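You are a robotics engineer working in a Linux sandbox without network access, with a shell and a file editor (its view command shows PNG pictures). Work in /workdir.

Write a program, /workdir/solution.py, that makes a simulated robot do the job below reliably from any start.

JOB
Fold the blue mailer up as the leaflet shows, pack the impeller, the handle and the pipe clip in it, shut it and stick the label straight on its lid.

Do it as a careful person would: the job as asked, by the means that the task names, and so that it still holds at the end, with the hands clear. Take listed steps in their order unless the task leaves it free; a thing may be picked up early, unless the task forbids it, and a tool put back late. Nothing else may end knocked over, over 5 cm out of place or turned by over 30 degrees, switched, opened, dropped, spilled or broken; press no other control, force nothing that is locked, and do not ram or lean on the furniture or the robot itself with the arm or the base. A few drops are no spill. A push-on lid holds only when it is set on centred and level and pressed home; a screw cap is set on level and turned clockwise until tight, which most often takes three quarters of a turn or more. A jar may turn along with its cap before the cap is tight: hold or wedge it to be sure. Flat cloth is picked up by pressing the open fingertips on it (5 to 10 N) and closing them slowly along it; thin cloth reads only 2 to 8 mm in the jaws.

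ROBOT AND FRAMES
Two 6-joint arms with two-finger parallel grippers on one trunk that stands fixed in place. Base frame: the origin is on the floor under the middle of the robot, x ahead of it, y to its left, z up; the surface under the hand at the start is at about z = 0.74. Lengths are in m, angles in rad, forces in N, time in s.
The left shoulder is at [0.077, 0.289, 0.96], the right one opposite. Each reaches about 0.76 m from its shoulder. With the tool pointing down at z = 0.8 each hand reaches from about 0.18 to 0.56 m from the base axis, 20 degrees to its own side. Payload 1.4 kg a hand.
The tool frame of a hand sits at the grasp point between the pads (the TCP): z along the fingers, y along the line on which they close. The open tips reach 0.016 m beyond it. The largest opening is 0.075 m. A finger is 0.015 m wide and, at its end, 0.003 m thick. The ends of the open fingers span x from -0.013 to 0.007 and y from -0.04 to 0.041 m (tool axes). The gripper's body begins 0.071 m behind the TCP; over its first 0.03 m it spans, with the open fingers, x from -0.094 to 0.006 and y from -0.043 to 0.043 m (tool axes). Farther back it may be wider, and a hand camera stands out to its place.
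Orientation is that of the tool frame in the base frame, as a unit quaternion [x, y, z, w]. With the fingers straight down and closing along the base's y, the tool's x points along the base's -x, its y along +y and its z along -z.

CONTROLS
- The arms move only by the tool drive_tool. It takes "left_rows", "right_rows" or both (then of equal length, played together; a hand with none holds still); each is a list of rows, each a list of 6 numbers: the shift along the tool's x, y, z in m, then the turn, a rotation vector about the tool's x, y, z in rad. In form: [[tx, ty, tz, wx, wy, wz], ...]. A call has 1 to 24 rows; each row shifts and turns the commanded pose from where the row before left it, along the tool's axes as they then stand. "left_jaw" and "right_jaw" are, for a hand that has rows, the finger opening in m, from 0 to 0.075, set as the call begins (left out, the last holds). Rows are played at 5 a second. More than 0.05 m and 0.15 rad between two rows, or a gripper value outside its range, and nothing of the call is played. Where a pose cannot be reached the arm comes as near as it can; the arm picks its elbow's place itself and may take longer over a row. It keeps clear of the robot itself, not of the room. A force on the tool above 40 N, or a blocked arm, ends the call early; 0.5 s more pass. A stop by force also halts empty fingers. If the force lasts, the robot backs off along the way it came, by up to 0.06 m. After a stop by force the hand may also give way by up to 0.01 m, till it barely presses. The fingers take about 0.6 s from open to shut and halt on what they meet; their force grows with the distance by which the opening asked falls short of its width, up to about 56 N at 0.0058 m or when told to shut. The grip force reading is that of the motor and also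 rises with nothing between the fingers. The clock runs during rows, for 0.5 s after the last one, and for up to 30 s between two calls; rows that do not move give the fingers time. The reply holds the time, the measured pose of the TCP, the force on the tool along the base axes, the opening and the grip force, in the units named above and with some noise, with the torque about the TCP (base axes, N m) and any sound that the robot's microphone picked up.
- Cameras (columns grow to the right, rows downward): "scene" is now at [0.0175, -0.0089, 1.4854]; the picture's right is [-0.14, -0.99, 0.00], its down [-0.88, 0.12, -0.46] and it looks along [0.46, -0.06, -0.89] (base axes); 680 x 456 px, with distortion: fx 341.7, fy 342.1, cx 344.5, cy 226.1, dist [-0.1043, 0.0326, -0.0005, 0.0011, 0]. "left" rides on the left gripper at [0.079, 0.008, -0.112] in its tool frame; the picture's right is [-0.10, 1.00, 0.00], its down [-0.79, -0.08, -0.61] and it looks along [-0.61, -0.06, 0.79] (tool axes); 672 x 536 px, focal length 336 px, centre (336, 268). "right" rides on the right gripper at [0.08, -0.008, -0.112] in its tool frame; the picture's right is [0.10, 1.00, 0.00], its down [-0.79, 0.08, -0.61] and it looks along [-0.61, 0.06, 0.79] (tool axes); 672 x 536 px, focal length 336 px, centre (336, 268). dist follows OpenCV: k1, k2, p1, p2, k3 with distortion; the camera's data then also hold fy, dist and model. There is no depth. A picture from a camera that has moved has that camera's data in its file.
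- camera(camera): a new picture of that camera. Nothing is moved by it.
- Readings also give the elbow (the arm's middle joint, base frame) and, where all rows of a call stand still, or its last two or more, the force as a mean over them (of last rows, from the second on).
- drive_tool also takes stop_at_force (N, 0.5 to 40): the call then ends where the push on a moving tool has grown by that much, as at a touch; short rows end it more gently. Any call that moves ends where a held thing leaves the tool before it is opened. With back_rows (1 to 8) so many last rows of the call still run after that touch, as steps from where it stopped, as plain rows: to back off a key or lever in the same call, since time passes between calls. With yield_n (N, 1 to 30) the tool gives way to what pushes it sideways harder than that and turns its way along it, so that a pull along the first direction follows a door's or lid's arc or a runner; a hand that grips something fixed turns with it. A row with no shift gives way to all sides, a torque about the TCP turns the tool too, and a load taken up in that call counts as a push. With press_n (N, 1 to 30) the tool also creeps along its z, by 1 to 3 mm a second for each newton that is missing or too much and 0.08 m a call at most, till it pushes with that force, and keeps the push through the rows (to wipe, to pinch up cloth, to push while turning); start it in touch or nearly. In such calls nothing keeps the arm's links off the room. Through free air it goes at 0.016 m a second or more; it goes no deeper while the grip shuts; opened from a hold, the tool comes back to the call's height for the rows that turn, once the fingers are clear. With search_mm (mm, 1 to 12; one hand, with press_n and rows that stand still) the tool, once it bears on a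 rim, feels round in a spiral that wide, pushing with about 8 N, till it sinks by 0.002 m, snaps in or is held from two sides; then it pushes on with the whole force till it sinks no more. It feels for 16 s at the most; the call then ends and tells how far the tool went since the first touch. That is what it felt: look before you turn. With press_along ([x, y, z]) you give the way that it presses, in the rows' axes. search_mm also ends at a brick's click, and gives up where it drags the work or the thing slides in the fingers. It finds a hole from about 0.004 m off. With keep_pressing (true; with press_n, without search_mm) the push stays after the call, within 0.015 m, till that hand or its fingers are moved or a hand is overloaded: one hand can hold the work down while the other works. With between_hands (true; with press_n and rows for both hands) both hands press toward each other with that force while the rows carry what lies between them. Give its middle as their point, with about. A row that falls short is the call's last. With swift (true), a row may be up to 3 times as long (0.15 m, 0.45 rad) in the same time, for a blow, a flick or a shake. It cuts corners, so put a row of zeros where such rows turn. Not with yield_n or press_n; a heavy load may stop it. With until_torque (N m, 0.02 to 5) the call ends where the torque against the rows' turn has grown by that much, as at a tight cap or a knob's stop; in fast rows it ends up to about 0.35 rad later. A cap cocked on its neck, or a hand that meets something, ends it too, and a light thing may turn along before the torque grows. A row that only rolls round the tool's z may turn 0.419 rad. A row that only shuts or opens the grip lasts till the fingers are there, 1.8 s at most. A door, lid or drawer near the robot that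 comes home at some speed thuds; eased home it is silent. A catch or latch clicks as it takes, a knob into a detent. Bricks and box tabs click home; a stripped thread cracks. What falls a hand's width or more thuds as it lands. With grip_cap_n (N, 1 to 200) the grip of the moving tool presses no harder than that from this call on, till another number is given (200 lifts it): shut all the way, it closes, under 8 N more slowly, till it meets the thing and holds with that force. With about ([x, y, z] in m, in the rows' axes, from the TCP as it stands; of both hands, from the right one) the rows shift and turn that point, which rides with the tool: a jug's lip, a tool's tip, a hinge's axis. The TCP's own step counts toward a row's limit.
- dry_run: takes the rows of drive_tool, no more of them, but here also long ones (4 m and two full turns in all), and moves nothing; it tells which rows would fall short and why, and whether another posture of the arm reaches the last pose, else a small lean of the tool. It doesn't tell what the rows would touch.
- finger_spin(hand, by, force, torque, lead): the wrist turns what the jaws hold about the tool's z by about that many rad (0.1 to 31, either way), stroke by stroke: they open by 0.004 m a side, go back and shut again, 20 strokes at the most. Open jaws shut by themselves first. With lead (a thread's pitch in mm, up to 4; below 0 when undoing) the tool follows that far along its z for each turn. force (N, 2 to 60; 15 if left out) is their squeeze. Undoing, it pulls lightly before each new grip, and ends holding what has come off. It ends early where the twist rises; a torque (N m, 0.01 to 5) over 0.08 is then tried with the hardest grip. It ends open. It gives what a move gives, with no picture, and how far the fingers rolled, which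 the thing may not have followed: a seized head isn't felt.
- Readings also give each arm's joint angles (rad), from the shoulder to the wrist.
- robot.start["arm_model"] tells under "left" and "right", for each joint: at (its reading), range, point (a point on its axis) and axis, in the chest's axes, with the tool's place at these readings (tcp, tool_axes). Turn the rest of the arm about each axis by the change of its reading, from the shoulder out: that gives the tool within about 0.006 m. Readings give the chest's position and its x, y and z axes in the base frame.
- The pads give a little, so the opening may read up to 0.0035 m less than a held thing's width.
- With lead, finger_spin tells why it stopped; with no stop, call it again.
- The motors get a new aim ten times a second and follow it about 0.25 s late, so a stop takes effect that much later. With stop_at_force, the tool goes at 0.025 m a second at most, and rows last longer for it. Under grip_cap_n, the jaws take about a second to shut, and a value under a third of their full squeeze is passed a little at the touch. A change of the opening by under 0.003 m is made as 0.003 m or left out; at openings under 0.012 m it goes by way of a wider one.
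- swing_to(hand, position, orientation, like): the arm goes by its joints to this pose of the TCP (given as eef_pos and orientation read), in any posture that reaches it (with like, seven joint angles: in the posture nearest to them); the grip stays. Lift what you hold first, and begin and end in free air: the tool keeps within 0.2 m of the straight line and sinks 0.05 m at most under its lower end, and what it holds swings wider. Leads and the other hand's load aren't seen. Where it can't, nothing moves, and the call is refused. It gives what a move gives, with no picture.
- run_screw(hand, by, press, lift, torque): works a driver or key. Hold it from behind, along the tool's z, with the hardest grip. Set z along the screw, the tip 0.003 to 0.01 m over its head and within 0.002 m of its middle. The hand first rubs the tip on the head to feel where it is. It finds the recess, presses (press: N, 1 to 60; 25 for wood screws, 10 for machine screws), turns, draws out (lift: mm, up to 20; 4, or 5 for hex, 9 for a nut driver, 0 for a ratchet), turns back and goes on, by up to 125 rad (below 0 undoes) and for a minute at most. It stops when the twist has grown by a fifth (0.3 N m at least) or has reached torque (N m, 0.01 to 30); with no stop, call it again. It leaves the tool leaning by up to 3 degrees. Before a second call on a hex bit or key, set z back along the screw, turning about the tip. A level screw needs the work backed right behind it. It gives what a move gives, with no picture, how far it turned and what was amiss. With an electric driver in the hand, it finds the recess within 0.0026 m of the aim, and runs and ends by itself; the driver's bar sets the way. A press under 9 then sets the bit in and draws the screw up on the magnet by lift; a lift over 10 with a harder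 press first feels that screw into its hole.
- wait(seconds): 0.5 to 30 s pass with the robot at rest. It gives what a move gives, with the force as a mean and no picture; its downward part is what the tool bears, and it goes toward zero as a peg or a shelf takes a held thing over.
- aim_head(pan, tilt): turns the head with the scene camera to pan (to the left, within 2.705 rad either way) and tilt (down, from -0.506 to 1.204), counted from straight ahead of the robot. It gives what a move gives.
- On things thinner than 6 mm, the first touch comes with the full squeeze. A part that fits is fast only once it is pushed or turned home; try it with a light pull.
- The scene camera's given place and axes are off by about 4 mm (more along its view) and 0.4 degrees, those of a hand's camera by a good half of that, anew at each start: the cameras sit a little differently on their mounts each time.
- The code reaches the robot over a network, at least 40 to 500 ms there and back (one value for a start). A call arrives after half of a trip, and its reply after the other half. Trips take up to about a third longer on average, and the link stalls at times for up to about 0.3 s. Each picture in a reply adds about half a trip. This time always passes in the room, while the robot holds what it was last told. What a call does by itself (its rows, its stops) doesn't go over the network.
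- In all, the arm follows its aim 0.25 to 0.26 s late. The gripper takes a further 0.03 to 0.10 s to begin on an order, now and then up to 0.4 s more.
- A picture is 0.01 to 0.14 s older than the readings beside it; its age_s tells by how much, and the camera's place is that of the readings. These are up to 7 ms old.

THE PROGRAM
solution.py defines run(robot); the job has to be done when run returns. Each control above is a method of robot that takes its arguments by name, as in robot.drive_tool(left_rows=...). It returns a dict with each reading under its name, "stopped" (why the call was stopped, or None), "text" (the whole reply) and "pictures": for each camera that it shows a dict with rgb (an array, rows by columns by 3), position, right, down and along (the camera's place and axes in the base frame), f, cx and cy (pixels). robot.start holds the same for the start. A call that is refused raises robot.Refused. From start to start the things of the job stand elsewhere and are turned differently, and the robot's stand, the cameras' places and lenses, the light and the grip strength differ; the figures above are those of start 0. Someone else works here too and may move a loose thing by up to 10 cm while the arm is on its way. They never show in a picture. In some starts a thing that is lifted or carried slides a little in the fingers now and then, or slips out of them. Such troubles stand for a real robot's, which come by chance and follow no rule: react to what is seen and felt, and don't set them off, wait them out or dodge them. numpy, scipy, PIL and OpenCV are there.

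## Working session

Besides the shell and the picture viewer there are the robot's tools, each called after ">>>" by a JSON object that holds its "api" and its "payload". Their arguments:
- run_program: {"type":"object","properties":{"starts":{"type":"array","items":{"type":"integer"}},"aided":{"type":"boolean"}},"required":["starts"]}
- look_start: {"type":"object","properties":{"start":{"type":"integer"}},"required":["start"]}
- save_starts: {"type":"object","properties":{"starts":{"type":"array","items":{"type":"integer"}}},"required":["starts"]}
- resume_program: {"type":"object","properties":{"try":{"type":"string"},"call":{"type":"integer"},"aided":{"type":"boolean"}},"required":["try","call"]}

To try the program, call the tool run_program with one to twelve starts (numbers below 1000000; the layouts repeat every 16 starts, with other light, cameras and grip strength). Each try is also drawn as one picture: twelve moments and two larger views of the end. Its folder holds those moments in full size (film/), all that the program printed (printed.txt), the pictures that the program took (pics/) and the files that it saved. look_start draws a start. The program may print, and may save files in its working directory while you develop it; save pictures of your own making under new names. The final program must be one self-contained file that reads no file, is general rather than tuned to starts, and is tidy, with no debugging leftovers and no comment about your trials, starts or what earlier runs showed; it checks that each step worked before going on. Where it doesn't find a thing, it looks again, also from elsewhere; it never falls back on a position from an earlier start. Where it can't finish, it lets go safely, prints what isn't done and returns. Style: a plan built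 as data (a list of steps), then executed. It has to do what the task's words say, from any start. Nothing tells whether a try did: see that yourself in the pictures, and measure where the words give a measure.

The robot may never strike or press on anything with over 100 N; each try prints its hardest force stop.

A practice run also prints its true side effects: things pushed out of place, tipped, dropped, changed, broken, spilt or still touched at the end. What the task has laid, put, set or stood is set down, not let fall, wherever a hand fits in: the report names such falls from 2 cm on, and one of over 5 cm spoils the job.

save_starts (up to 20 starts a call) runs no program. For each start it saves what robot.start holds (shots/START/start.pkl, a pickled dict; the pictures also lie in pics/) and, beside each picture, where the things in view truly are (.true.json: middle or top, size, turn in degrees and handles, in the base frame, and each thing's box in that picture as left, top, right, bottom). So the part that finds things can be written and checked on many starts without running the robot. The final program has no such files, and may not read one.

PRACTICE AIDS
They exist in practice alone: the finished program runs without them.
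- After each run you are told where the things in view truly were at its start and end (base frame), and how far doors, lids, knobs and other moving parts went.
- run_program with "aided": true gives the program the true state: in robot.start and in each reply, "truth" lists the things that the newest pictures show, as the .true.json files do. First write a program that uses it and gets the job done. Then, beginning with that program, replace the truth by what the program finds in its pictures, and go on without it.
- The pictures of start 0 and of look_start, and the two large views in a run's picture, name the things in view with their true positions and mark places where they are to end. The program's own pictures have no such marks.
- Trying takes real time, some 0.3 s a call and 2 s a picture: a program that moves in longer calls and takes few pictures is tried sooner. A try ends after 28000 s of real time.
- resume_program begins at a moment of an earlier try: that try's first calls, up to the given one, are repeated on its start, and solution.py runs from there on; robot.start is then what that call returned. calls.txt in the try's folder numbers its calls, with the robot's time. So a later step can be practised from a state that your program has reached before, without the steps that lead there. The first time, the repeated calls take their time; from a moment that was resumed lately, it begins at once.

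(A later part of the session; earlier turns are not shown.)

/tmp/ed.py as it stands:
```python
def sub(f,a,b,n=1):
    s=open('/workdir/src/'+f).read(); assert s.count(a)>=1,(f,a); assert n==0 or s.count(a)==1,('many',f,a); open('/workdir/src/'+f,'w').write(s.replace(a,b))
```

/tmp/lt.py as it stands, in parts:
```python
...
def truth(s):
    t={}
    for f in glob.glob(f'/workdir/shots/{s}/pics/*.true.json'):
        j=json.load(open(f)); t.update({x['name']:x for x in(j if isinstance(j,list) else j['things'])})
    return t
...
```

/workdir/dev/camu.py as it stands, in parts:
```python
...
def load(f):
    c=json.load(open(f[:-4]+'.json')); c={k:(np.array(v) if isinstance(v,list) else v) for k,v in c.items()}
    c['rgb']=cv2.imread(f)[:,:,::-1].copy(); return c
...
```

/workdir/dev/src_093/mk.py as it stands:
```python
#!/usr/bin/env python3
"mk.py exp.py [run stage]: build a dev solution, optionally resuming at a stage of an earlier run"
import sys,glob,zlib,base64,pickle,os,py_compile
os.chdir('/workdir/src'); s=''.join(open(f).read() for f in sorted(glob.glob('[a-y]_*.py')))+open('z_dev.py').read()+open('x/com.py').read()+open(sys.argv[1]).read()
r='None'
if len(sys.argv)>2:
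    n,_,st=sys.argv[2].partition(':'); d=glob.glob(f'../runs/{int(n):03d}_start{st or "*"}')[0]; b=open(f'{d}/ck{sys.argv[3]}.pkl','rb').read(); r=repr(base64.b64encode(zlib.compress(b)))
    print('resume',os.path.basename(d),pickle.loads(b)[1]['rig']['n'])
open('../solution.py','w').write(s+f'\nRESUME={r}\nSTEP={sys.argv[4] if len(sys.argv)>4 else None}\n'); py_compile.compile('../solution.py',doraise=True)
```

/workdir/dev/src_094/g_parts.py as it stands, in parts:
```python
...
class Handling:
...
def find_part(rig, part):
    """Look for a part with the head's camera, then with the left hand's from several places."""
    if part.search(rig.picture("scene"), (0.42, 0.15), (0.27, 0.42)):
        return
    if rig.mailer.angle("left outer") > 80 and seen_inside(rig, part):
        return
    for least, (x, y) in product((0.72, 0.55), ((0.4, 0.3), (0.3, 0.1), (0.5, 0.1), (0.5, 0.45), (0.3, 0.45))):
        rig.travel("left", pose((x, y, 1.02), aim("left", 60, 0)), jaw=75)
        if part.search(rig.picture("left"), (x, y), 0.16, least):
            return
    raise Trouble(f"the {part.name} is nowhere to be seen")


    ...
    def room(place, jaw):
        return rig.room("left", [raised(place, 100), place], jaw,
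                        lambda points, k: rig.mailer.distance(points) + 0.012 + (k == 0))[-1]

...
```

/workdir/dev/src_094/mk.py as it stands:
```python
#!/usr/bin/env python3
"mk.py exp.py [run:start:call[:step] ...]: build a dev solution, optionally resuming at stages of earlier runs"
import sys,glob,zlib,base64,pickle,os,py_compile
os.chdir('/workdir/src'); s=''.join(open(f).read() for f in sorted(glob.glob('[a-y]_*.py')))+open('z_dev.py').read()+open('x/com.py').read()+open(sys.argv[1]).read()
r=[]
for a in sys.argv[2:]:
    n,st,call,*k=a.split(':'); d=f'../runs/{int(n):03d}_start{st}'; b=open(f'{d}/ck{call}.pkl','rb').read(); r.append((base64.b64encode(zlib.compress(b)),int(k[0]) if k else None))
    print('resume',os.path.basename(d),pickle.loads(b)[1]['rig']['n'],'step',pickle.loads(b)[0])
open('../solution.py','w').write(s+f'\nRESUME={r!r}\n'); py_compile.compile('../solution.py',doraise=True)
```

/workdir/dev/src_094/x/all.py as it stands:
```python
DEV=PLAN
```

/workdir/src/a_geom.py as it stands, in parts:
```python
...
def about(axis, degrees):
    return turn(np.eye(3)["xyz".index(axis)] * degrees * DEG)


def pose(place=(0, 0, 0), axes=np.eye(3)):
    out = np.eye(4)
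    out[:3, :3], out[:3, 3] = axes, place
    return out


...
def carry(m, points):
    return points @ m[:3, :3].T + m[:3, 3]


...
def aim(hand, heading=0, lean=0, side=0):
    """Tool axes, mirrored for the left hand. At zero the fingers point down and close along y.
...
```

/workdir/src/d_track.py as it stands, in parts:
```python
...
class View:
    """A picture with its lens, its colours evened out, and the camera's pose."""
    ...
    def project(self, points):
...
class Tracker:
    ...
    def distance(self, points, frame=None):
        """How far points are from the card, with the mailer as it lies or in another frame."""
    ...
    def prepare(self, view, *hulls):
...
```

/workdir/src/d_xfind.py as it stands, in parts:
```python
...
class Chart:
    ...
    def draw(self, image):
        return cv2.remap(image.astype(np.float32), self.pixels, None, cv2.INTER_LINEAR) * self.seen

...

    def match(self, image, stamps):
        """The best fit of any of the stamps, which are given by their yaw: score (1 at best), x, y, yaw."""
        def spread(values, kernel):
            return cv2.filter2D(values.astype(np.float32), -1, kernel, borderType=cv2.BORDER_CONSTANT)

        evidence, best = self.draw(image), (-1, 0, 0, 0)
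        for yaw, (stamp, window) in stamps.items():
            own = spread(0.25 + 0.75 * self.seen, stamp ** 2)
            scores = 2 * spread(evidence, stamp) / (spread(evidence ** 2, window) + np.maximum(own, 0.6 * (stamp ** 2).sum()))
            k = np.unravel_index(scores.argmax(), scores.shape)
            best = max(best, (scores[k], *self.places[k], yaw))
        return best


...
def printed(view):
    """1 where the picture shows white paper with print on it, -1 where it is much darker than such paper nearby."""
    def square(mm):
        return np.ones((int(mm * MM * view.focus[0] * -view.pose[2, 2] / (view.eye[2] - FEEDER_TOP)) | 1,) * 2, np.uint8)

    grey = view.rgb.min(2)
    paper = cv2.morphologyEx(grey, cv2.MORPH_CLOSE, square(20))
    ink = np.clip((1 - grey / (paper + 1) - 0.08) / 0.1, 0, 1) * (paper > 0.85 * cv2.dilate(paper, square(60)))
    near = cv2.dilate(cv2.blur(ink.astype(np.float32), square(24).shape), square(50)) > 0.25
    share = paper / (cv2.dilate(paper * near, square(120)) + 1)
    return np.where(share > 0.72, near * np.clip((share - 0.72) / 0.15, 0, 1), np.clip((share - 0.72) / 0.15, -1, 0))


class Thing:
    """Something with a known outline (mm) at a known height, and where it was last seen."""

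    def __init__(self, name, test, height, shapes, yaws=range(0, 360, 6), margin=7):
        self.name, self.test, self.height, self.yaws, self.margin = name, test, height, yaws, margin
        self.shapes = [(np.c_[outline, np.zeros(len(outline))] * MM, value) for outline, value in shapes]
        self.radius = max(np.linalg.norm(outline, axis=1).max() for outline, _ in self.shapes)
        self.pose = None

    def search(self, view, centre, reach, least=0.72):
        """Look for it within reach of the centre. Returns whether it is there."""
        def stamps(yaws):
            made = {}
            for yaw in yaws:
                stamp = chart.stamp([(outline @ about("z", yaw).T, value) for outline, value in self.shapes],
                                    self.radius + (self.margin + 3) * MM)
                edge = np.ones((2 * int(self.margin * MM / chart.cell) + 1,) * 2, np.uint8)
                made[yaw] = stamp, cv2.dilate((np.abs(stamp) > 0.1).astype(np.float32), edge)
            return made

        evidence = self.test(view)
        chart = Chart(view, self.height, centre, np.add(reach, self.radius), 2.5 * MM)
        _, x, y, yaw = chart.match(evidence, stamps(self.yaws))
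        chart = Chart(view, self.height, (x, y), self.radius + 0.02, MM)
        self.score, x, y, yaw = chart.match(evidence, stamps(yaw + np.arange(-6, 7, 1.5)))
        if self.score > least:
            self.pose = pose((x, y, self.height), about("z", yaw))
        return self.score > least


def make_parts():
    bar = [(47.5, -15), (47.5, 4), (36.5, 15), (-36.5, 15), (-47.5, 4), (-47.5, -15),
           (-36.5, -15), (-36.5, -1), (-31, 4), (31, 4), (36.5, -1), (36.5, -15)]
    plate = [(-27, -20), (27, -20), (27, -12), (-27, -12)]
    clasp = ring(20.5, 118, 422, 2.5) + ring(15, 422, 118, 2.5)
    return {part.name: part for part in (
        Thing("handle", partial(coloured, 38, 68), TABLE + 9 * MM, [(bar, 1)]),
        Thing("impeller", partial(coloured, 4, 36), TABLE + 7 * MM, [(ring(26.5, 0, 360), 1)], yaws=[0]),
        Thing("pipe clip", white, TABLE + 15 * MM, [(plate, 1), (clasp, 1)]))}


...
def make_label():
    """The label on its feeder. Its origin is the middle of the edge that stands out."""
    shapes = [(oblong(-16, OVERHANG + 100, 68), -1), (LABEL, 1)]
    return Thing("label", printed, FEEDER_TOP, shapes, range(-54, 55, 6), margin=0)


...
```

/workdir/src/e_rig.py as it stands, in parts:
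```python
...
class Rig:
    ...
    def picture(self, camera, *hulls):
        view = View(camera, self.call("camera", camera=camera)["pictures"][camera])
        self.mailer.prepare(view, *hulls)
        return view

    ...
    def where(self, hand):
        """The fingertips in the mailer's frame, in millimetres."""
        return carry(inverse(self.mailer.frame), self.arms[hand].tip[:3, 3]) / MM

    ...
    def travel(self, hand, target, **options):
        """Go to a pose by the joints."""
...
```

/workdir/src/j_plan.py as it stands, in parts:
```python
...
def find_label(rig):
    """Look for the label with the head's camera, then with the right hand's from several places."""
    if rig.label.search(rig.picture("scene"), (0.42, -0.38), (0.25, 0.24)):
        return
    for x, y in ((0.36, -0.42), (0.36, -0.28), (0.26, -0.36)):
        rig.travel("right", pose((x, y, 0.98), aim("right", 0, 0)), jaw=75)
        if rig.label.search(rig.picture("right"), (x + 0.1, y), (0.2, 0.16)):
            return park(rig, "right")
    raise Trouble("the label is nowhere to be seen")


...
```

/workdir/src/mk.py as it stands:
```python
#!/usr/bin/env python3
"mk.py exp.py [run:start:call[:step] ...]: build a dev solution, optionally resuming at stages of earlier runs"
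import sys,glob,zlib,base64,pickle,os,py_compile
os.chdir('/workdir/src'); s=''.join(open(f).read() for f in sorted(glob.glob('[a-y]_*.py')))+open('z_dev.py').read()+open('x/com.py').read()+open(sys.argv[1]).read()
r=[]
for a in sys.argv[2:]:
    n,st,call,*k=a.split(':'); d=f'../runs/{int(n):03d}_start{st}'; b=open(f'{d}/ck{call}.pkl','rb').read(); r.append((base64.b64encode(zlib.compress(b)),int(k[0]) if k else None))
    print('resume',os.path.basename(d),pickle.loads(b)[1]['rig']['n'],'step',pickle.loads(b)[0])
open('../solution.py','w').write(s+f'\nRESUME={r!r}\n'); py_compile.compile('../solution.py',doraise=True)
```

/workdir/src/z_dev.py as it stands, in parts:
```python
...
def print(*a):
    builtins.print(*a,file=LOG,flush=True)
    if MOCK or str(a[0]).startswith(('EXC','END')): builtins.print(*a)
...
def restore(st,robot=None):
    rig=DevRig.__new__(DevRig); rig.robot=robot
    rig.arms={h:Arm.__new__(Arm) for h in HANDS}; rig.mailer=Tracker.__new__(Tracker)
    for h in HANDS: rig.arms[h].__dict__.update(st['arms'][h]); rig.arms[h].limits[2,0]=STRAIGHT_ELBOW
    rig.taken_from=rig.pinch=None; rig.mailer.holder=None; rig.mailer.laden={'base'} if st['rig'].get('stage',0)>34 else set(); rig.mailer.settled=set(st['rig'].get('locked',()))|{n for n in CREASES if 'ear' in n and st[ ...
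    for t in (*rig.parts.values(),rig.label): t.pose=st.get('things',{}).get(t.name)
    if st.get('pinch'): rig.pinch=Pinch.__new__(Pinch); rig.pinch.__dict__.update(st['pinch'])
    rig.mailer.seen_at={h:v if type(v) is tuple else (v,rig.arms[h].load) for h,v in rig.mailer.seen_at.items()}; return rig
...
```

```bash
cd /workdir/src; python3 - <<'EOF'
import sys; sys.path.insert(0,'/tmp')
from ed import sub
sub('d_xfind.py','''    ink = np.clip((1 - grey / (paper + 1) - 0.08) / 0.1, 0, 1)''','''    ink = np.clip((1 - grey / (paper + 1) - 0.04) / 0.08, 0, 1)''')
sub('d_xfind.py','square(50)) > 0.25','square(50)) > 0.15')
sub('d_xfind.py','''    def match(self, image, stamps):
        """The best fit of any of the stamps, which are given by their yaw: score (1 at best), x, y, yaw."""''','''    def match(self, image, stamps, centre, reach):
        """The best fit within reach of any of the stamps, which are given by their yaw: score (1 at best), x, y, yaw."""''')
sub('d_xfind.py','''        evidence, best = self.draw(image), (-1, 0, 0, 0)
''','''        evidence, best = self.draw(image), (-1, 0, 0, 0)
        near = np.all(np.abs(self.places - centre[:2]) <= reach, 2)
''')
sub('d_xfind.py','k = np.unravel_index(scores.argmax(), scores.shape)','k = np.unravel_index(np.where(near, scores, -1).argmax(), scores.shape)')
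sub('d_xfind.py','chart.match(evidence, stamps(self.yaws))','chart.match(evidence, stamps(self.yaws), centre, np.add(reach, 0.02))')
sub('d_xfind.py','chart.match(evidence, stamps(yaw + np.arange(-6, 7, 1.5)))','chart.match(evidence, stamps(yaw + np.arange(-6, 7, 1.5)), (x, y), 0.015)')
EOF
./mk.py x/all.py
cat > /tmp/lt2.py <<'EOF'
import sys,pickle,cv2,glob,json,numpy as np
sys.path.insert(0,'/workdir'); import solution as S
W=sys.stdout.write
for f in sorted(glob.glob('/workdir/runs/094_start*/look005.pkl')):
    c,pic,st,fresh=pickle.load(open(f,'rb'))
    r=S.restore(st); t=r.truth.get('label')
    v=S.View('scene',pic); r.mailer.prepare(v)
    r.label.search(v,(0.38,-0.38),(0.24,0.24),0); c=S.carry(r.label.pose,np.array([0.0455,0,0]))
    e=np.linalg.norm(c[:2]-t['centre'][:2])*1e3; s1=r.label.score; p1=r.label.pose[:2,3]
    q=v.project(np.array([t['centre']]))[0]; cv2.circle(v.hidden,tuple(q.astype(int)),45,1,-1)
    r.label.search(v,(0.38,-0.38),(0.24,0.24),0)
    W(f'{f[18:-12]} {s1:.2f} {e:.0f} {p1*1e3} false {r.label.score:.2f} {r.label.pose[:2,3]*1e3}\n')
EOF
cd /tmp; time python3 /tmp/lt2.py
```

```text
start0 0.96 6 [ 470.4 -503.1] false 0.66 [ 390.4 -634.6]
start1 0.98 3 [ 472.9 -314.1] false 0.57 [ 387.4 -144.1]
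start11 0.96 6 [ 197.4 -276.1] false 0.60 [ 124.9 -604.6]
start13 0.89 1 [ 491.4 -412.1] false 0.57 [ 526.4 -640.1]
start15 0.97 6 [ 348.4 -306.6] false 0.45 [ 195.9 -237.1]
start2 0.95 3 [ 228.9 -366.6] false 0.54 [ 161.9 -558.6]
start3 0.96 8 [ 558.9 -556.1] false 0.58 [ 159.9 -167.6]
start4 0.98 7 [ 296.4 -393.1] false 0.58 [ 133.4 -215.1]
start5 0.89 9 [ 432.4 -394.6] false 0.61 [ 359.9 -138.6]
start7 0.96 3 [ 433.9 -379.1] false 0.45 [ 549.4 -400.1]
start8 0.74 7 [ 290.9 -532.1] false 0.49 [ 439.9 -176.1]
start9 0.99 11 [ 358.4 -231.6] false 0.39 [ 216.4 -564.1]
real	0m37.183s
user	0m31.819s
sys	0m0.528s
```

```bash
cd /workdir/runs; python3 - <<'EOF'
import glob,re,collections
d=collections.defaultdict(list)
for f in glob.glob('09[0-4]_start*/log.txt'):
    cur=None
    for l in open(f):
        if l.startswith('=='):
            m=re.search(r'(clear_away|pack) (impeller|handle|pipe clip)',l); cur=m and m.group(2)
        m=re.match(r'\s+(seen|shelved|packed \w+) ([\d.]+)',l)
        if m and cur: d[cur,m.group(1)].append(float(m.group(2)))
for k,v in sorted(d.items()): print(k,len(v),sorted(v)[:8],max(v))
EOF
```

```text
('handle', 'packed True') 9 [0.79, 0.81, 0.82, 0.82, 0.82, 0.84, 0.84, 0.85] 0.88
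('handle', 'seen') 36 [0.83, 0.86, 0.87, 0.87, 0.87, 0.87, 0.87, 0.87] 0.96
('handle', 'shelved') 20 [0.87, 0.87, 0.87, 0.87, 0.87, 0.88, 0.88, 0.89] 0.95
('impeller', 'packed True') 9 [0.6, 0.62, 0.63, 0.7, 0.7, 0.7, 0.72, 0.73] 0.73
('impeller', 'seen') 29 [0.92, 0.95, 0.95, 0.95, 0.95, 0.95, 0.95, 0.95] 0.98
('impeller', 'shelved') 20 [0.96, 0.96, 0.96, 0.96, 0.96, 0.96, 0.96, 0.96] 0.99
('pipe clip', 'packed True') 9 [0.69, 0.69, 0.7, 0.71, 0.71, 0.72, 0.72, 0.75] 0.77
('pipe clip', 'seen') 31 [0.84, 0.86, 0.92, 0.92, 0.93, 0.93, 0.95, 0.95] 0.97
('pipe clip', 'shelved') 18 [0.92, 0.92, 0.94, 0.95, 0.96, 0.96, 0.96, 0.96] 0.97
```

```bash
cd /workdir/src; python3 - <<'EOF'
import sys; sys.path.insert(0,'/tmp')
from ed import sub
sub('d_xfind.py','''    """Something with a known outline (mm) at a known height, and where it was last seen."""

    def __init__(self, name, test, height, shapes, yaws=range(0, 360, 6), margin=7):
        self.name, self.test, self.height, self.yaws, self.margin = name, test, height, yaws, margin
''','''    """Something with a known outline (mm) at a known height, the score that is sure to be it, and where it was last seen."""

    def __init__(self, name, test, height, shapes, sure=0.7, yaws=range(0, 360, 6), margin=7):
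        self.name, self.test, self.height, self.sure, self.yaws, self.margin = name, test, height, sure, yaws, margin
''')
sub('d_xfind.py','def search(self, view, centre, reach, least=0.72):','def search(self, view, centre, reach, least=None):')
sub('d_xfind.py','''        if self.score > least:
            self.pose = pose((x, y, self.height), about("z", yaw))
        return self.score > least''','''        found = self.score > (least or self.sure)
        if found:
            self.pose = pose((x, y, self.height), about("z", yaw))
        return found''')
sub('d_xfind.py','[(bar, 1)]),','[(bar, 1)], 0.65),')
sub('d_xfind.py','[(plate, 1), (clasp, 1)]))}','[(plate, 1), (clasp, 1)], 0.82))}')
sub('d_xfind.py','shapes, range(-54, 55, 6), margin=0)','shapes, yaws=range(-54, 55, 6), margin=0)')
sub('j_plan.py','(0.42, -0.38), (0.25, 0.24))','(0.38, -0.38), 0.23)')
sub('g_parts.py','''    for least, (x, y) in product((0.72, 0.55), ((0.4, 0.3), (0.3, 0.1), (0.5, 0.1), (0.5, 0.45), (0.3, 0.45))):
        rig.travel("left", pose((x, y, 1.02), aim("left", 60, 0)), jaw=75)
        if part.search(rig.picture("left"), (x, y), 0.16, least):
            return
''','''    for least, x, y in product((part.sure, part.sure - 0.15), (0.26, 0.41), (0.43, 0.18)):
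        place = pose((x, y, 0.94), aim("left", 0, 0))
        if rig.room("left", [place], 75, lambda points, k: rig.mailer.distance(points) - 0.02)[-1] > 0:
            rig.travel("left", place, jaw=75)
            if part.search(rig.picture("left"), (x + 0.08, y), 0.15, least):
                return
''')
EOF
grep -n "def find_part" -A18 g_parts.py; ./mk.py x/all.py; time python3 mock.py 1
```

```text
50:def find_part(rig, part):
51-    """Look for a part with the head's camera, then with the left hand's from several places."""
52-    if part.search(rig.picture("scene"), (0.42, 0.15), (0.27, 0.42)):
53-        return
54-    if rig.mailer.angle("left outer") > 80 and seen_inside(rig, part):
55-        return
56-    for least, x, y in product((part.sure, part.sure - 0.15), (0.26, 0.41), (0.43, 0.18)):
57-        place = pose((x, y, 0.94), aim("left", 0, 0))
58-        if rig.room("left", [place], 75, lambda points, k: rig.mailer.distance(points) - 0.02)[-1] > 0:
59-            rig.travel("left", place, jaw=75)
60-            if part.search(rig.picture("left"), (x + 0.08, y), 0.15, least):
61-                return
62-    raise Trouble(f"the {part.name} is nowhere to be seen")
63-
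64-
65-def carried(start, end, rise):
66-    """The way of the fingertips with a part between two places. The hand turns by the front."""
67-    first, last = (np.arctan2(-m[1, 0], -m[0, 0]) for m in (start, end))
68-    middle = pose((start + end)[:3, 3] / 2, turn(UP * (last - first) / 2) @ start[:3, :3])
== 4 step_back @51 l:bent -3@51-51(56,488,160)
stroke right 3 [ 190.  -152.7    0. ] [ 1.3 -2.2 -9.7] to [315.8  34.6] -0 #55 
stroke left 8 [ 30. 200.   3.] [ 0.9 -1.4 -9.9] to [325.  20.] 0 #68 
stroke right 8 [  30. -200.    3.] [ 0.9  1.4 -9.9] to [325.  20.] 0 #72 
stroke left 8 [ 30. 200.   3.] [ 0.9 -1.4 -9.9] to [420.  75.] 0 #170 
stroke right 8 [  30. -200.    3.] [ 0.9  1.4 -9.9] to [420.  75.] 0 #174 
== 40 fold_tuck right @447 r:bent -6@451-451(32,-48,176)
== 49 shut_lid left @511 l:bent -2@511-511(58,0,228)
real	1m29.495s
user	1m4.128s
sys	0m1.384s
```

>>> {"api": "run_program", "payload": {"starts": [96,97,98,101,104,105,111,102,106,108,110,109], "aided": true}}

```text
start 96: the program ran to its end; ended at 1599 s after 808 calls; force stops 0; side effects: none; picture: runs/097_start96/film.png
truly, at the start (base frame, m): blue mailer middle [0.395, -0.12, 0.741], turned -68.0 degrees; impeller middle [0.401, 0.254, 0.748], turned -122.0 degrees; blue mailer inside top [0.399, -0.118, 0.743], turned -68.0 degrees; handle middle [0.273, 0.15, 0.748], turned -152.0 degrees; pipe clip middle [0.431, 0.106, 0.748], turned 1.0 degrees; label middle [0.517, -0.489, 0.815], turned -67.0 degrees; blue mailer front wall middle [0.312, -0.154, 0.741], turned to 0.0 degrees (shut 90.0, open 0.0); blue mailer left front ear middle [0.271, -0.052, 0.741], turned to -0.0 degrees (shut 90.0, open 0.0); blue mailer right front ear middle [0.354,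 -0.256, 0.741], turned to -0.0 degrees (shut 90.0, open 0.0); blue mailer left outer wall middle [0.349, -0.006, 0.741], turned to -0.0 degrees (shut 90.0, open 0.0); blue mailer right outer wall middle [0.441, -0.233, 0.741], turned to -0.0 degrees (shut 90.0, open 0.0); blue mailer left wall top middle [0.335, 0.028, 0.741], turned to 0.0 degrees (shut 90.0, open 0.0); blue mailer back wall middle [0.479, -0.086, 0.741], turned to -0.0 degrees (shut 90.0, open 0.0); blue mailer right wall top middle [0.455, -0.268, 0.741], turned to 0.0 degrees (shut 90.0, open 0.0); blue mailer left inner wall middle [0.321, 0.062, 0.741], turned to 0.0 degrees (shut 90.0, open 0.0); blue mailer left back ear middle [0.436, 0.016, 0.741], turned to 0.0 degrees (shut 90.0, open 0.0)
truly, at the end (base frame, m): label middle [0.517, -0.489, 0.815], turned -67.0 degrees; label feeder middle [0.551, -0.474, 0.777], turned -67.0 degrees; blue mailer left wall top middle [0.356, 0.088, 0.809], turned to 91.2 degrees (shut 90.0, open 0.0); blue mailer left outer wall middle [0.354, 0.091, 0.776], turned to 89.6 degrees (shut 90.0, open 0.0); blue mailer left lid wing middle [0.362, 0.081, 0.782], turned to 91.4 degrees (shut 90.0, open 0.0)
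truly, parts that move: blue mailer front wall turns from 90 (shut) to 0 (open) degrees: 0 at the start, 0 to 96.4 on the way, 89.4 at the end; blue mailer left front ear turns from 90 (shut) to 0 (open) degrees: -0 at the start, -0 to 146.5 on the way, 89.5 at the end; blue mailer right front ear turns from 90 (shut) to 0 (open) degrees: -0 at the start, -0 to 144.6 on the way, 89.5 at the end; blue mailer left outer wall turns from 90 (shut) to 0 (open) degrees: -0 at the start, -0.1 to 90.5 on the way, 89.6 at the end; blue mailer right outer wall turns from 90 (shut) to 0 (open) degrees: -0 at the start, -0 to 90.4 on the way, 89.6 at the end; blue mailer left wall top turns from 90 (shut) to 0 (open) degrees: 0 at the start, -0.1 to 94.6 on the way, 91.2 at the end; blue mailer back wall turns from 90 (shut) to 0 (open) degrees: -0 at the start, -0 to 147.9 on the way, 91 at the end; blue mailer right wall top turns from 90 (shut) to 0 (open) degrees: 0 at the start, -0.1 to 99.8 on the way, 89.8 at the end
END 52 808

start 97: the program ran to its end; ended at 2004 s after 1040 calls; force stops 0; side effects: none; picture: runs/097_start97/film.png
truly, at the start (base frame, m): blue mailer middle [0.305, -0.021, 0.741], turned -112.0 degrees; impeller middle [0.258, 0.278, 0.748], turned -168.0 degrees; blue mailer inside top [0.309, -0.023, 0.743], turned -112.0 degrees; handle middle [0.361, 0.253, 0.748], turned 154.0 degrees; pipe clip middle [0.545, 0.149, 0.748], turned -111.0 degrees; label middle [0.518, -0.318, 0.815], turned -99.0 degrees; blue mailer left inner wall middle [0.38, 0.161, 0.741], turned to 0.0 degrees (shut 90.0, open 0.0); blue mailer left wall top middle [0.366, 0.127, 0.741], turned to 0.0 degrees (shut 90.0, open 0.0);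 blue mailer left front ear middle [0.265, 0.114, 0.741], turned to -0.0 degrees (shut 90.0, open 0.0); blue mailer right outer wall middle [0.259, -0.135, 0.741], turned to -0.0 degrees (shut 90.0, open 0.0); blue mailer left outer wall middle [0.352, 0.092, 0.741], turned to -0.0 degrees (shut 90.0, open 0.0); blue mailer front wall middle [0.222, 0.013, 0.741], turned to 0.0 degrees (shut 90.0, open 0.0); blue mailer right front ear middle [0.181, -0.089, 0.741], turned to -0.0 degrees (shut 90.0, open 0.0); blue mailer right wall top middle [0.245, -0.169, 0.741], turned to 0.0 degrees (shut 90.0, open 0.0); blue mailer back wall middle [0.389, -0.056, 0.741], turned to -0.0 degrees (shut 90.0, open 0.0); blue mailer right back ear middle [0.346, -0.157, 0.741], turned to 0.0 degrees (shut 90.0, open 0.0)
truly, at the end (base frame, m): blue mailer middle [0.37, -0.011, 0.741], turned -56.0 degrees; impeller middle [0.376, -0.055, 0.751], turned -127.0 degrees; pipe clip middle [0.317, 0.013, 0.751], turned 135.0 degrees; label middle [0.387, -0.026, 0.825], turned -57.0 degrees; label feeder middle [0.555, -0.324, 0.777], turned -99.0 degrees; blue mailer left wall top middle [0.323, 0.06, 0.81], turned to 89.4 degrees (shut 90.0, open 0.0)
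truly, parts that move: blue mailer left inner wall turns from 90 (shut) to 0 (open) degrees: 0 at the start, 0 to 108.4 on the way, 90 at the end; blue mailer left wall top turns from 90 (shut) to 0 (open) degrees: 0 at the start, -0.1 to 92.2 on the way, 89.4 at the end; blue mailer left front ear turns from 90 (shut) to 0 (open) degrees: -0 at the start, -0 to 141.6 on the way, 89.5 at the end; blue mailer right outer wall turns from 90 (shut) to 0 (open) degrees: -0 at the start, -0 to 90.4 on the way, 89.6 at the end; blue mailer left outer wall turns from 90 (shut) to 0 (open) degrees: -0 at the start, -0 to 91 on the way, 89.6 at the end; blue mailer front wall turns from 90 (shut) to 0 (open) degrees: 0 at the start, 0 to 97.9 on the way, 89.9 at the end; blue mailer right front ear turns from 90 (shut) to 0 (open) degrees: -0 at the start, -0 to 149.3 on the way, 89.5 at the end; blue mailer right wall top turns from 90 (shut) to 0 (open) degrees: 0 at the start, -0.1 to 99.8 on the way, 90.6 at the end
EXC 37 @530 the fingers have missed the pipe clip ['pack', 'pick_up']
EXC 49 @701 the lid doesn't stay shut ['shut_lid']
EXC 52 @952 the label doesn't lie straight on the lid ['press_label']
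EXC 52 @1007 the label doesn't lie straight on the lid ['press_label']
END 52 1040

start 98: the program ran to its end; ended at 1710 s after 818 calls; force stops 0; side effects: none; picture: runs/097_start98/film.png
truly, at the start (base frame, m): blue mailer middle [0.491, -0.005, 0.741], turned -152.0 degrees; impeller middle [0.389, 0.212, 0.748], turned 159.0 degrees; blue mailer inside top [0.493, -0.008, 0.743], turned -152.0 degrees; handle middle [0.272, 0.103, 0.748], turned 155.0 degrees; pipe clip middle [0.468, 0.338, 0.748], turned -101.0 degrees; label middle [0.272, -0.371, 0.815], turned -97.0 degrees; blue mailer front wall middle [0.449, 0.075, 0.741], turned to 0.0 degrees (shut 90.0, open 0.0); blue mailer right inner wall middle [0.318, -0.097, 0.741], turned to 0.0 degrees (shut 90.0, open 0.0); blue mailer right wall top middle [0.35, -0.08, 0.741], turned to 0.0 degrees (shut 90.0, open 0.0); blue mailer right front ear middle [0.352, 0.022, 0.741], turned to -0.0 degrees (shut 90.0, open 0.0); blue mailer right outer wall middle [0.383, -0.062, 0.741], turned to -0.0 degrees (shut 90.0, open 0.0); blue mailer right back ear middle [0.436, -0.135, 0.741], turned to 0.0 degrees (shut 90.0, open 0.0); blue mailer left front ear middle [0.547, 0.126, 0.741], turned to -0.0 degrees (shut 90.0, open 0.0); blue mailer right lid wing middle [0.486, -0.211, 0.741], turned to 0.0 degrees (shut 90.0, open 0.0); label feeder middle [0.309, -0.376, 0.777], turned -97.0 degrees; blue mailer back wall middle [0.534, -0.085, 0.741], turned to -0.0 degrees (shut 90.0, open 0.0)
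truly, at the end (base frame, m): label middle [0.409, 0.008, 0.809], turned -64.0 degrees; label feeder middle [0.31, -0.376, 0.777], turned -97.0 degrees; blue mailer left wall top middle [0.363, 0.101, 0.81], turned to 89.2 degrees (shut 90.0, open 0.0); blue mailer left outer wall middle [0.361, 0.104, 0.776], turned to 89.6 degrees (shut 90.0, open 0.0); blue mailer left lid wing middle [0.368, 0.093, 0.782], turned to 92.5 degrees (shut 90.0, open 0.0)
truly, parts that move: blue mailer front wall turns from 90 (shut) to 0 (open) degrees: 0 at the start, 0 to 96.7 on the way, 89.4 at the end; blue mailer right inner wall turns from 90 (shut) to 0 (open) degrees: 0 at the start, 0 to 106 on the way, 86.8 at the end; blue mailer right wall top turns from 90 (shut) to 0 (open) degrees: 0 at the start, -0.1 to 99.8 on the way, 92.6 at the end; blue mailer right front ear turns from 90 (shut) to 0 (open) degrees: -0 at the start, -0 to 146.5 on the way, 89.5 at the end; blue mailer right outer wall turns from 90 (shut) to 0 (open) degrees: -0 at the start, -0 to 90.4 on the way, 89.6 at the end; blue mailer right back ear turns from 90 (shut) to 0 (open) degrees: 0 at the start, -22.6 to 154.3 on the way, 90 at the end; blue mailer left front ear turns from 90 (shut) to 0 (open) degrees: -0 at the start, -0 to 144.2 on the way, 89.5 at the end; blue mailer right lid wing turns from 90 (shut) to 0 (open) degrees: 0 at the start, 0 to 161.3 on the way, 96.3 at the end
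END 52 818

start 101: the program ran to its end; ended at 1493 s after 792 calls; force stops 0; side effects: none; picture: runs/097_start101/film.png
truly, at the start (base frame, m): blue mailer middle [0.327, -0.083, 0.741], turned -104.0 degrees; impeller middle [0.507, 0.085, 0.748], turned 26.0 degrees; blue mailer inside top [0.331, -0.084, 0.743], turned -104.0 degrees; handle middle [0.43, 0.287, 0.748], turned 113.0 degrees; pipe clip middle [0.514, 0.286, 0.748], turned 140.0 degrees; label middle [0.462, -0.372, 0.815], turned -58.0 degrees; blue mailer right outer wall middle [0.297, -0.202, 0.741], turned to -0.0 degrees (shut 90.0, open 0.0); blue mailer left inner wall middle [0.375, 0.107, 0.741], turned to 0.0 degrees (shut 90.0, open 0.0); blue mailer front wall middle [0.239, -0.061, 0.741], turned to 0.0 degrees (shut 90.0, open 0.0); blue mailer right front ear middle [0.213, -0.168, 0.741], turned to -0.0 degrees (shut 90.0, open 0.0); blue mailer back wall middle [0.415, -0.105, 0.741], turned to -0.0 degrees (shut 90.0, open 0.0); blue mailer right wall top middle [0.288, -0.238, 0.741], turned to 0.0 degrees (shut 90.0, open 0.0); blue mailer left wall top middle [0.366, 0.072, 0.741], turned to 0.0 degrees (shut 90.0, open 0.0); blue mailer right back ear middle [0.386, -0.212, 0.741], turned to 0.0 degrees (shut 90.0, open 0.0); blue mailer left outer wall middle [0.357, 0.036, 0.741], turned to -0.0 degrees (shut 90.0, open 0.0); blue mailer right inner wall middle [0.279, -0.274, 0.741], turned to 0.0 degrees (shut 90.0, open 0.0)
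truly, at the end (base frame, m): label middle [0.43, 0.002, 0.809], turned -62.0 degrees; label feeder middle [0.494, -0.352, 0.777], turned -58.0 degrees; blue mailer left wall top middle [0.381, 0.094, 0.81], turned to 90.2 degrees (shut 90.0, open 0.0); blue mailer left outer wall middle [0.379, 0.097, 0.776], turned to 89.6 degrees (shut 90.0, open 0.0); blue mailer left lid wing middle [0.386, 0.088, 0.782], turned to 90.1 degrees (shut 90.0, open 0.0)
truly, parts that move: blue mailer right outer wall turns from 90 (shut) to 0 (open) degrees: -0 at the start, -0 to 90.4 on the way, 89.6 at the end; blue mailer left inner wall turns from 90 (shut) to 0 (open) degrees: 0 at the start, 0 to 110.7 on the way, 89.2 at the end; blue mailer front wall turns from 90 (shut) to 0 (open) degrees: 0 at the start, 0 to 98.5 on the way, 89.4 at the end; blue mailer right front ear turns from 90 (shut) to 0 (open) degrees: -0 at the start, -0 to 146.4 on the way, 89.5 at the end; blue mailer back wall turns from 90 (shut) to 0 (open) degrees: -0 at the start, -0 to 144.9 on the way, 90.9 at the end; blue mailer right wall top turns from 90 (shut) to 0 (open) degrees: 0 at the start, -0.1 to 99.7 on the way, 91.6 at the end; blue mailer left wall top turns from 90 (shut) to 0 (open) degrees: 0 at the start, -0.1 to 96.3 on the way, 90.2 at the end; blue mailer right back ear turns from 90 (shut) to 0 (open) degrees: 0 at the start, -19.6 to 154.7 on the way, 90 at the end
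END 52 792

start 104: the program ran to its end; ended at 1669 s after 786 calls; force stops 0; side effects: none; picture: runs/097_start104/film.png
truly, at the start (base frame, m): blue mailer middle [0.389, -0.214, 0.741], turned -65.0 degrees; impeller middle [0.295, 0.108, 0.748], turned 57.0 degrees; blue mailer inside top [0.392, -0.213, 0.743], turned -65.0 degrees; handle middle [0.472, 0.091, 0.748], turned -36.0 degrees; pipe clip middle [0.343, 0.243, 0.748], turned -4.0 degrees; label middle [0.329, -0.518, 0.815], turned -65.0 degrees; blue mailer left inner wall middle [0.306, -0.036, 0.741], turned to 0.0 degrees (shut 90.0, open 0.0); blue mailer front wall middle [0.307, -0.252, 0.741], turned to 0.0 degrees (shut 90.0, open 0.0); blue mailer left wall top middle [0.322, -0.069, 0.741], turned to 0.0 degrees (shut 90.0, open 0.0); blue mailer right front ear middle [0.353, -0.352, 0.741], turned to -0.0 degrees (shut 90.0, open 0.0); blue mailer left front ear middle [0.262, -0.152, 0.741], turned to -0.0 degrees (shut 90.0, open 0.0); blue mailer left outer wall middle [0.337, -0.103, 0.741], turned to -0.0 degrees (shut 90.0, open 0.0); blue mailer right outer wall middle [0.44, -0.326, 0.741], turned to -0.0 degrees (shut 90.0, open 0.0); blue mailer left back ear middle [0.424, -0.077, 0.741], turned to 0.0 degrees (shut 90.0, open 0.0); blue mailer right wall top middle [0.455, -0.36, 0.741], turned to 0.0 degrees (shut 90.0, open 0.0); blue mailer back wall middle [0.471, -0.177, 0.741], turned to -0.0 degrees (shut 90.0, open 0.0)
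truly, at the end (base frame, m): blue mailer middle [0.375, 0.118, 0.741], turned -71.0 degrees; impeller middle [0.378, 0.087, 0.751], turned -72.0 degrees; blue mailer inside top [0.379, 0.119, 0.743], turned -71.0 degrees; handle middle [0.408, 0.134, 0.751], turned -72.0 degrees; pipe clip middle [0.36, 0.161, 0.751], turned 107.0 degrees; label middle [0.329, -0.518, 0.815], turned -65.0 degrees; label feeder middle [0.363, -0.502, 0.777], turned -65.0 degrees; blue mailer left lid wing middle [0.366, 0.195, 0.854], turned to 92.1 degrees (shut 90.0, open 0.0); blue mailer left wall top middle [0.347, 0.198, 0.81], turned to 89.5 degrees (shut 90.0, open 0.0); blue mailer tuck flap middle [0.369, 0.116, 0.91], turned to 81.5 degrees (shut 90.0, open 0.0); blue mailer left outer wall middle [0.346, 0.201, 0.776], turned to 89.6 degrees (shut 90.0, open 0.0); blue mailer left inner wall middle [0.348, 0.195, 0.776], turned to 89.9 degrees (shut 90.0, open 0.0); blue mailer lid middle [0.413, 0.131, 0.862], turned to 17.4 degrees (shut 90.0, open 0.0); blue mailer back wall middle [0.428, 0.136, 0.776], turned to 89.9 degrees (shut 90.0, open 0.0); blue mailer front wall middle [0.321, 0.099, 0.775], turned to 89.5 degrees (shut 90.0, open 0.0); blue mailer right lid wing middle [0.415, 0.052, 0.854], turned to 93.5 degrees (shut 90.0, open 0.0)
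truly, parts that move: blue mailer left inner wall turns from 90 (shut) to 0 (open) degrees: 0 at the start, 0 to 110.2 on the way, 89.9 at the end; blue mailer front wall turns from 90 (shut) to 0 (open) degrees: 0 at the start, 0 to 98.4 on the way, 89.5 at the end; blue mailer left wall top turns from 90 (shut) to 0 (open) degrees: 0 at the start, -0.1 to 98.6 on the way, 89.5 at the end; blue mailer right front ear turns from 90 (shut) to 0 (open) degrees: -0 at the start, -0 to 145.2 on the way, 89.5 at the end; blue mailer left front ear turns from 90 (shut) to 0 (open) degrees: -0 at the start, -0 to 142 on the way, 89.5 at the end; blue mailer left outer wall turns from 90 (shut) to 0 (open) degrees: -0 at the start, -0 to 90.4 on the way, 89.6 at the end; blue mailer right outer wall turns from 90 (shut) to 0 (open) degrees: -0 at the start, -0 to 90.4 on the way, 89.6 at the end; blue mailer left back ear turns from 90 (shut) to 0 (open) degrees: 0 at the start, -27.8 to 144.6 on the way, 89.5 at the end
EXC 49 @721 the lid doesn't stay shut ['shut_lid']
END 49 786

start 105: the program ran to its end; ended at 1762 s after 870 calls; force stops 0; side effects: none; picture: runs/097_start105/film.png
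truly, at the start (base frame, m): blue mailer middle [0.331, 0.04, 0.741], turned -94.0 degrees; impeller middle [0.332, 0.407, 0.748], turned 144.0 degrees; blue mailer inside top [0.335, 0.039, 0.743], turned -94.0 degrees; handle middle [0.434, 0.305, 0.748], turned 166.0 degrees; pipe clip middle [0.331, 0.327, 0.748], turned -89.0 degrees; label middle [0.4, -0.236, 0.815], turned -110.0 degrees; blue mailer front wall middle [0.241, 0.046, 0.741], turned to 0.0 degrees (shut 90.0, open 0.0); blue mailer left inner wall middle [0.345, 0.236, 0.741], turned to 0.0 degrees (shut 90.0, open 0.0); blue mailer right front ear middle [0.234, -0.064, 0.741], turned to -0.0 degrees (shut 90.0, open 0.0); blue mailer left wall top middle [0.343, 0.199, 0.741], turned to 0.0 degrees (shut 90.0, open 0.0); blue mailer right outer wall middle [0.322, -0.083, 0.741], turned to -0.0 degrees (shut 90.0, open 0.0); blue mailer left outer wall middle [0.34, 0.162, 0.741], turned to -0.0 degrees (shut 90.0, open 0.0); blue mailer left front ear middle [0.25, 0.156, 0.741], turned to -0.0 degrees (shut 90.0, open 0.0); blue mailer right wall top middle [0.319, -0.12, 0.741], turned to 0.0 degrees (shut 90.0, open 0.0); blue mailer back wall middle [0.421, 0.033, 0.741], turned to -0.0 degrees (shut 90.0, open 0.0); blue mailer left back ear middle [0.428, 0.143, 0.741], turned to 0.0 degrees (shut 90.0, open 0.0)
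truly, at the end (base frame, m): label middle [0.414, 0.004, 0.809], turned -62.0 degrees; label feeder middle [0.435, -0.249, 0.777], turned -110.0 degrees; blue mailer left wall top middle [0.366, 0.097, 0.81], turned to 88.9 degrees (shut 90.0, open 0.0); blue mailer left outer wall middle [0.364, 0.1, 0.776], turned to 89.6 degrees (shut 90.0, open 0.0); blue mailer left lid wing middle [0.371, 0.09, 0.782], turned to 90.9 degrees (shut 90.0, open 0.0)
truly, parts that move: blue mailer front wall turns from 90 (shut) to 0 (open) degrees: 0 at the start, 0 to 98.2 on the way, 89.4 at the end; blue mailer left inner wall turns from 90 (shut) to 0 (open) degrees: 0 at the start, 0 to 110.7 on the way, 90.5 at the end; blue mailer right front ear turns from 90 (shut) to 0 (open) degrees: -0 at the start, -0 to 148 on the way, 89.5 at the end; blue mailer left wall top turns from 90 (shut) to 0 (open) degrees: 0 at the start, -0.1 to 93.6 on the way, 88.9 at the end; blue mailer right outer wall turns from 90 (shut) to 0 (open) degrees: -0 at the start, -0 to 90.4 on the way, 89.6 at the end; blue mailer left outer wall turns from 90 (shut) to 0 (open) degrees: -0 at the start, -0 to 90.5 on the way, 89.6 at the end; blue mailer left front ear turns from 90 (shut) to 0 (open) degrees: -0 at the start, -0 to 141.8 on the way, 89.5 at the end; blue mailer right wall top turns from 90 (shut) to 0 (open) degrees: 0 at the start, -0.1 to 99.8 on the way, 90.2 at the end
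EXC 49 @648 the lid doesn't stay shut ['shut_lid']
END 52 870

start 111: the program ran to its end; ended at 2043 s after 1007 calls; force stops 0; side effects: none; picture: runs/097_start111/film.png
truly, at the start (base frame, m): blue mailer middle [0.582, -0.053, 0.741], turned 98.0 degrees; impeller middle [0.429, 0.315, 0.748], turned 42.0 degrees; blue mailer inside top [0.578, -0.053, 0.743], turned 98.0 degrees; handle middle [0.537, 0.282, 0.748], turned -20.0 degrees; pipe clip middle [0.353, 0.228, 0.748], turned -85.0 degrees; label middle [0.389, -0.295, 0.815], turned -82.0 degrees; blue mailer tuck flap middle [0.32, -0.091, 0.741], turned to -0.0 degrees (shut 90.0, open 0.0); blue mailer lid middle [0.404, -0.079, 0.741], turned to -0.0 degrees (shut 90.0, open 0.0); blue mailer left lid wing middle [0.419, -0.18, 0.741], turned to 0.0 degrees (shut 90.0, open 0.0); blue mailer right lid wing middle [0.389, 0.022, 0.741], turned to 0.0 degrees (shut 90.0, open 0.0); label feeder middle [0.426, -0.289, 0.777], turned -82.0 degrees; blue mailer back wall middle [0.492, -0.066, 0.741], turned to -0.0 degrees (shut 90.0, open 0.0); blue mailer left back ear middle [0.509, -0.175, 0.741], turned to 0.0 degrees (shut 90.0, open 0.0); blue mailer right back ear middle [0.477, 0.043, 0.741], turned to 0.0 degrees (shut 90.0, open 0.0); blue mailer right inner wall middle [0.553, 0.142, 0.741], turned to 0.0 degrees (shut 90.0, open 0.0); blue mailer right wall top middle [0.558, 0.105, 0.741], turned to 0.0 degrees (shut 90.0, open 0.0)
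truly, at the end (base frame, m): blue mailer middle [0.403, 0.012, 0.741], turned -67.0 degrees; label middle [0.411, -0.009, 0.809], turned -67.0 degrees; label feeder middle [0.426, -0.289, 0.777], turned -82.0 degrees; blue mailer left wall top middle [0.369, 0.09, 0.81], turned to 88.7 degrees (shut 90.0, open 0.0); blue mailer left outer wall middle [0.368, 0.093, 0.776], turned to 89.6 degrees (shut 90.0, open 0.0)
truly, parts that move: blue mailer tuck flap turns from 90 (shut) to 0 (open) degrees: -0 at the start, -0 to 115 on the way, 88.1 at the end; blue mailer lid turns from 90 (shut) to 0 (open) degrees: -0 at the start, -12 to 91.5 on the way, 91.5 at the end; blue mailer left lid wing turns from 90 (shut) to 0 (open) degrees: 0 at the start, 0 to 161.2 on the way, 95.7 at the end; blue mailer right lid wing turns from 90 (shut) to 0 (open) degrees: 0 at the start, 0 to 162.8 on the way, 97.2 at the end; blue mailer back wall turns from 90 (shut) to 0 (open) degrees: -0 at the start, -0.1 to 147.4 on the way, 90.9 at the end; blue mailer left back ear turns from 90 (shut) to 0 (open) degrees: 0 at the start, -26.8 to 139.6 on the way, 89.7 at the end; blue mailer right back ear turns from 90 (shut) to 0 (open) degrees: 0 at the start, -26.8 to 156.4 on the way, 89.5 at the end; blue mailer right inner wall turns from 90 (shut) to 0 (open) degrees: 0 at the start, 0 to 110.6 on the way, 88.5 at the end
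EXC 5 @125 the move was cut short: stopped in row 16 (right hand): the arm was blocked; the commanded pose is now the mea ['lay_out', 'shove', 'stroke']
END 52 1007

start 102: the program ran to its end; ended at 1771 s after 804 calls; force stops 1, the hardest at 40 N; side effects: none; picture: runs/097_start102/film.png
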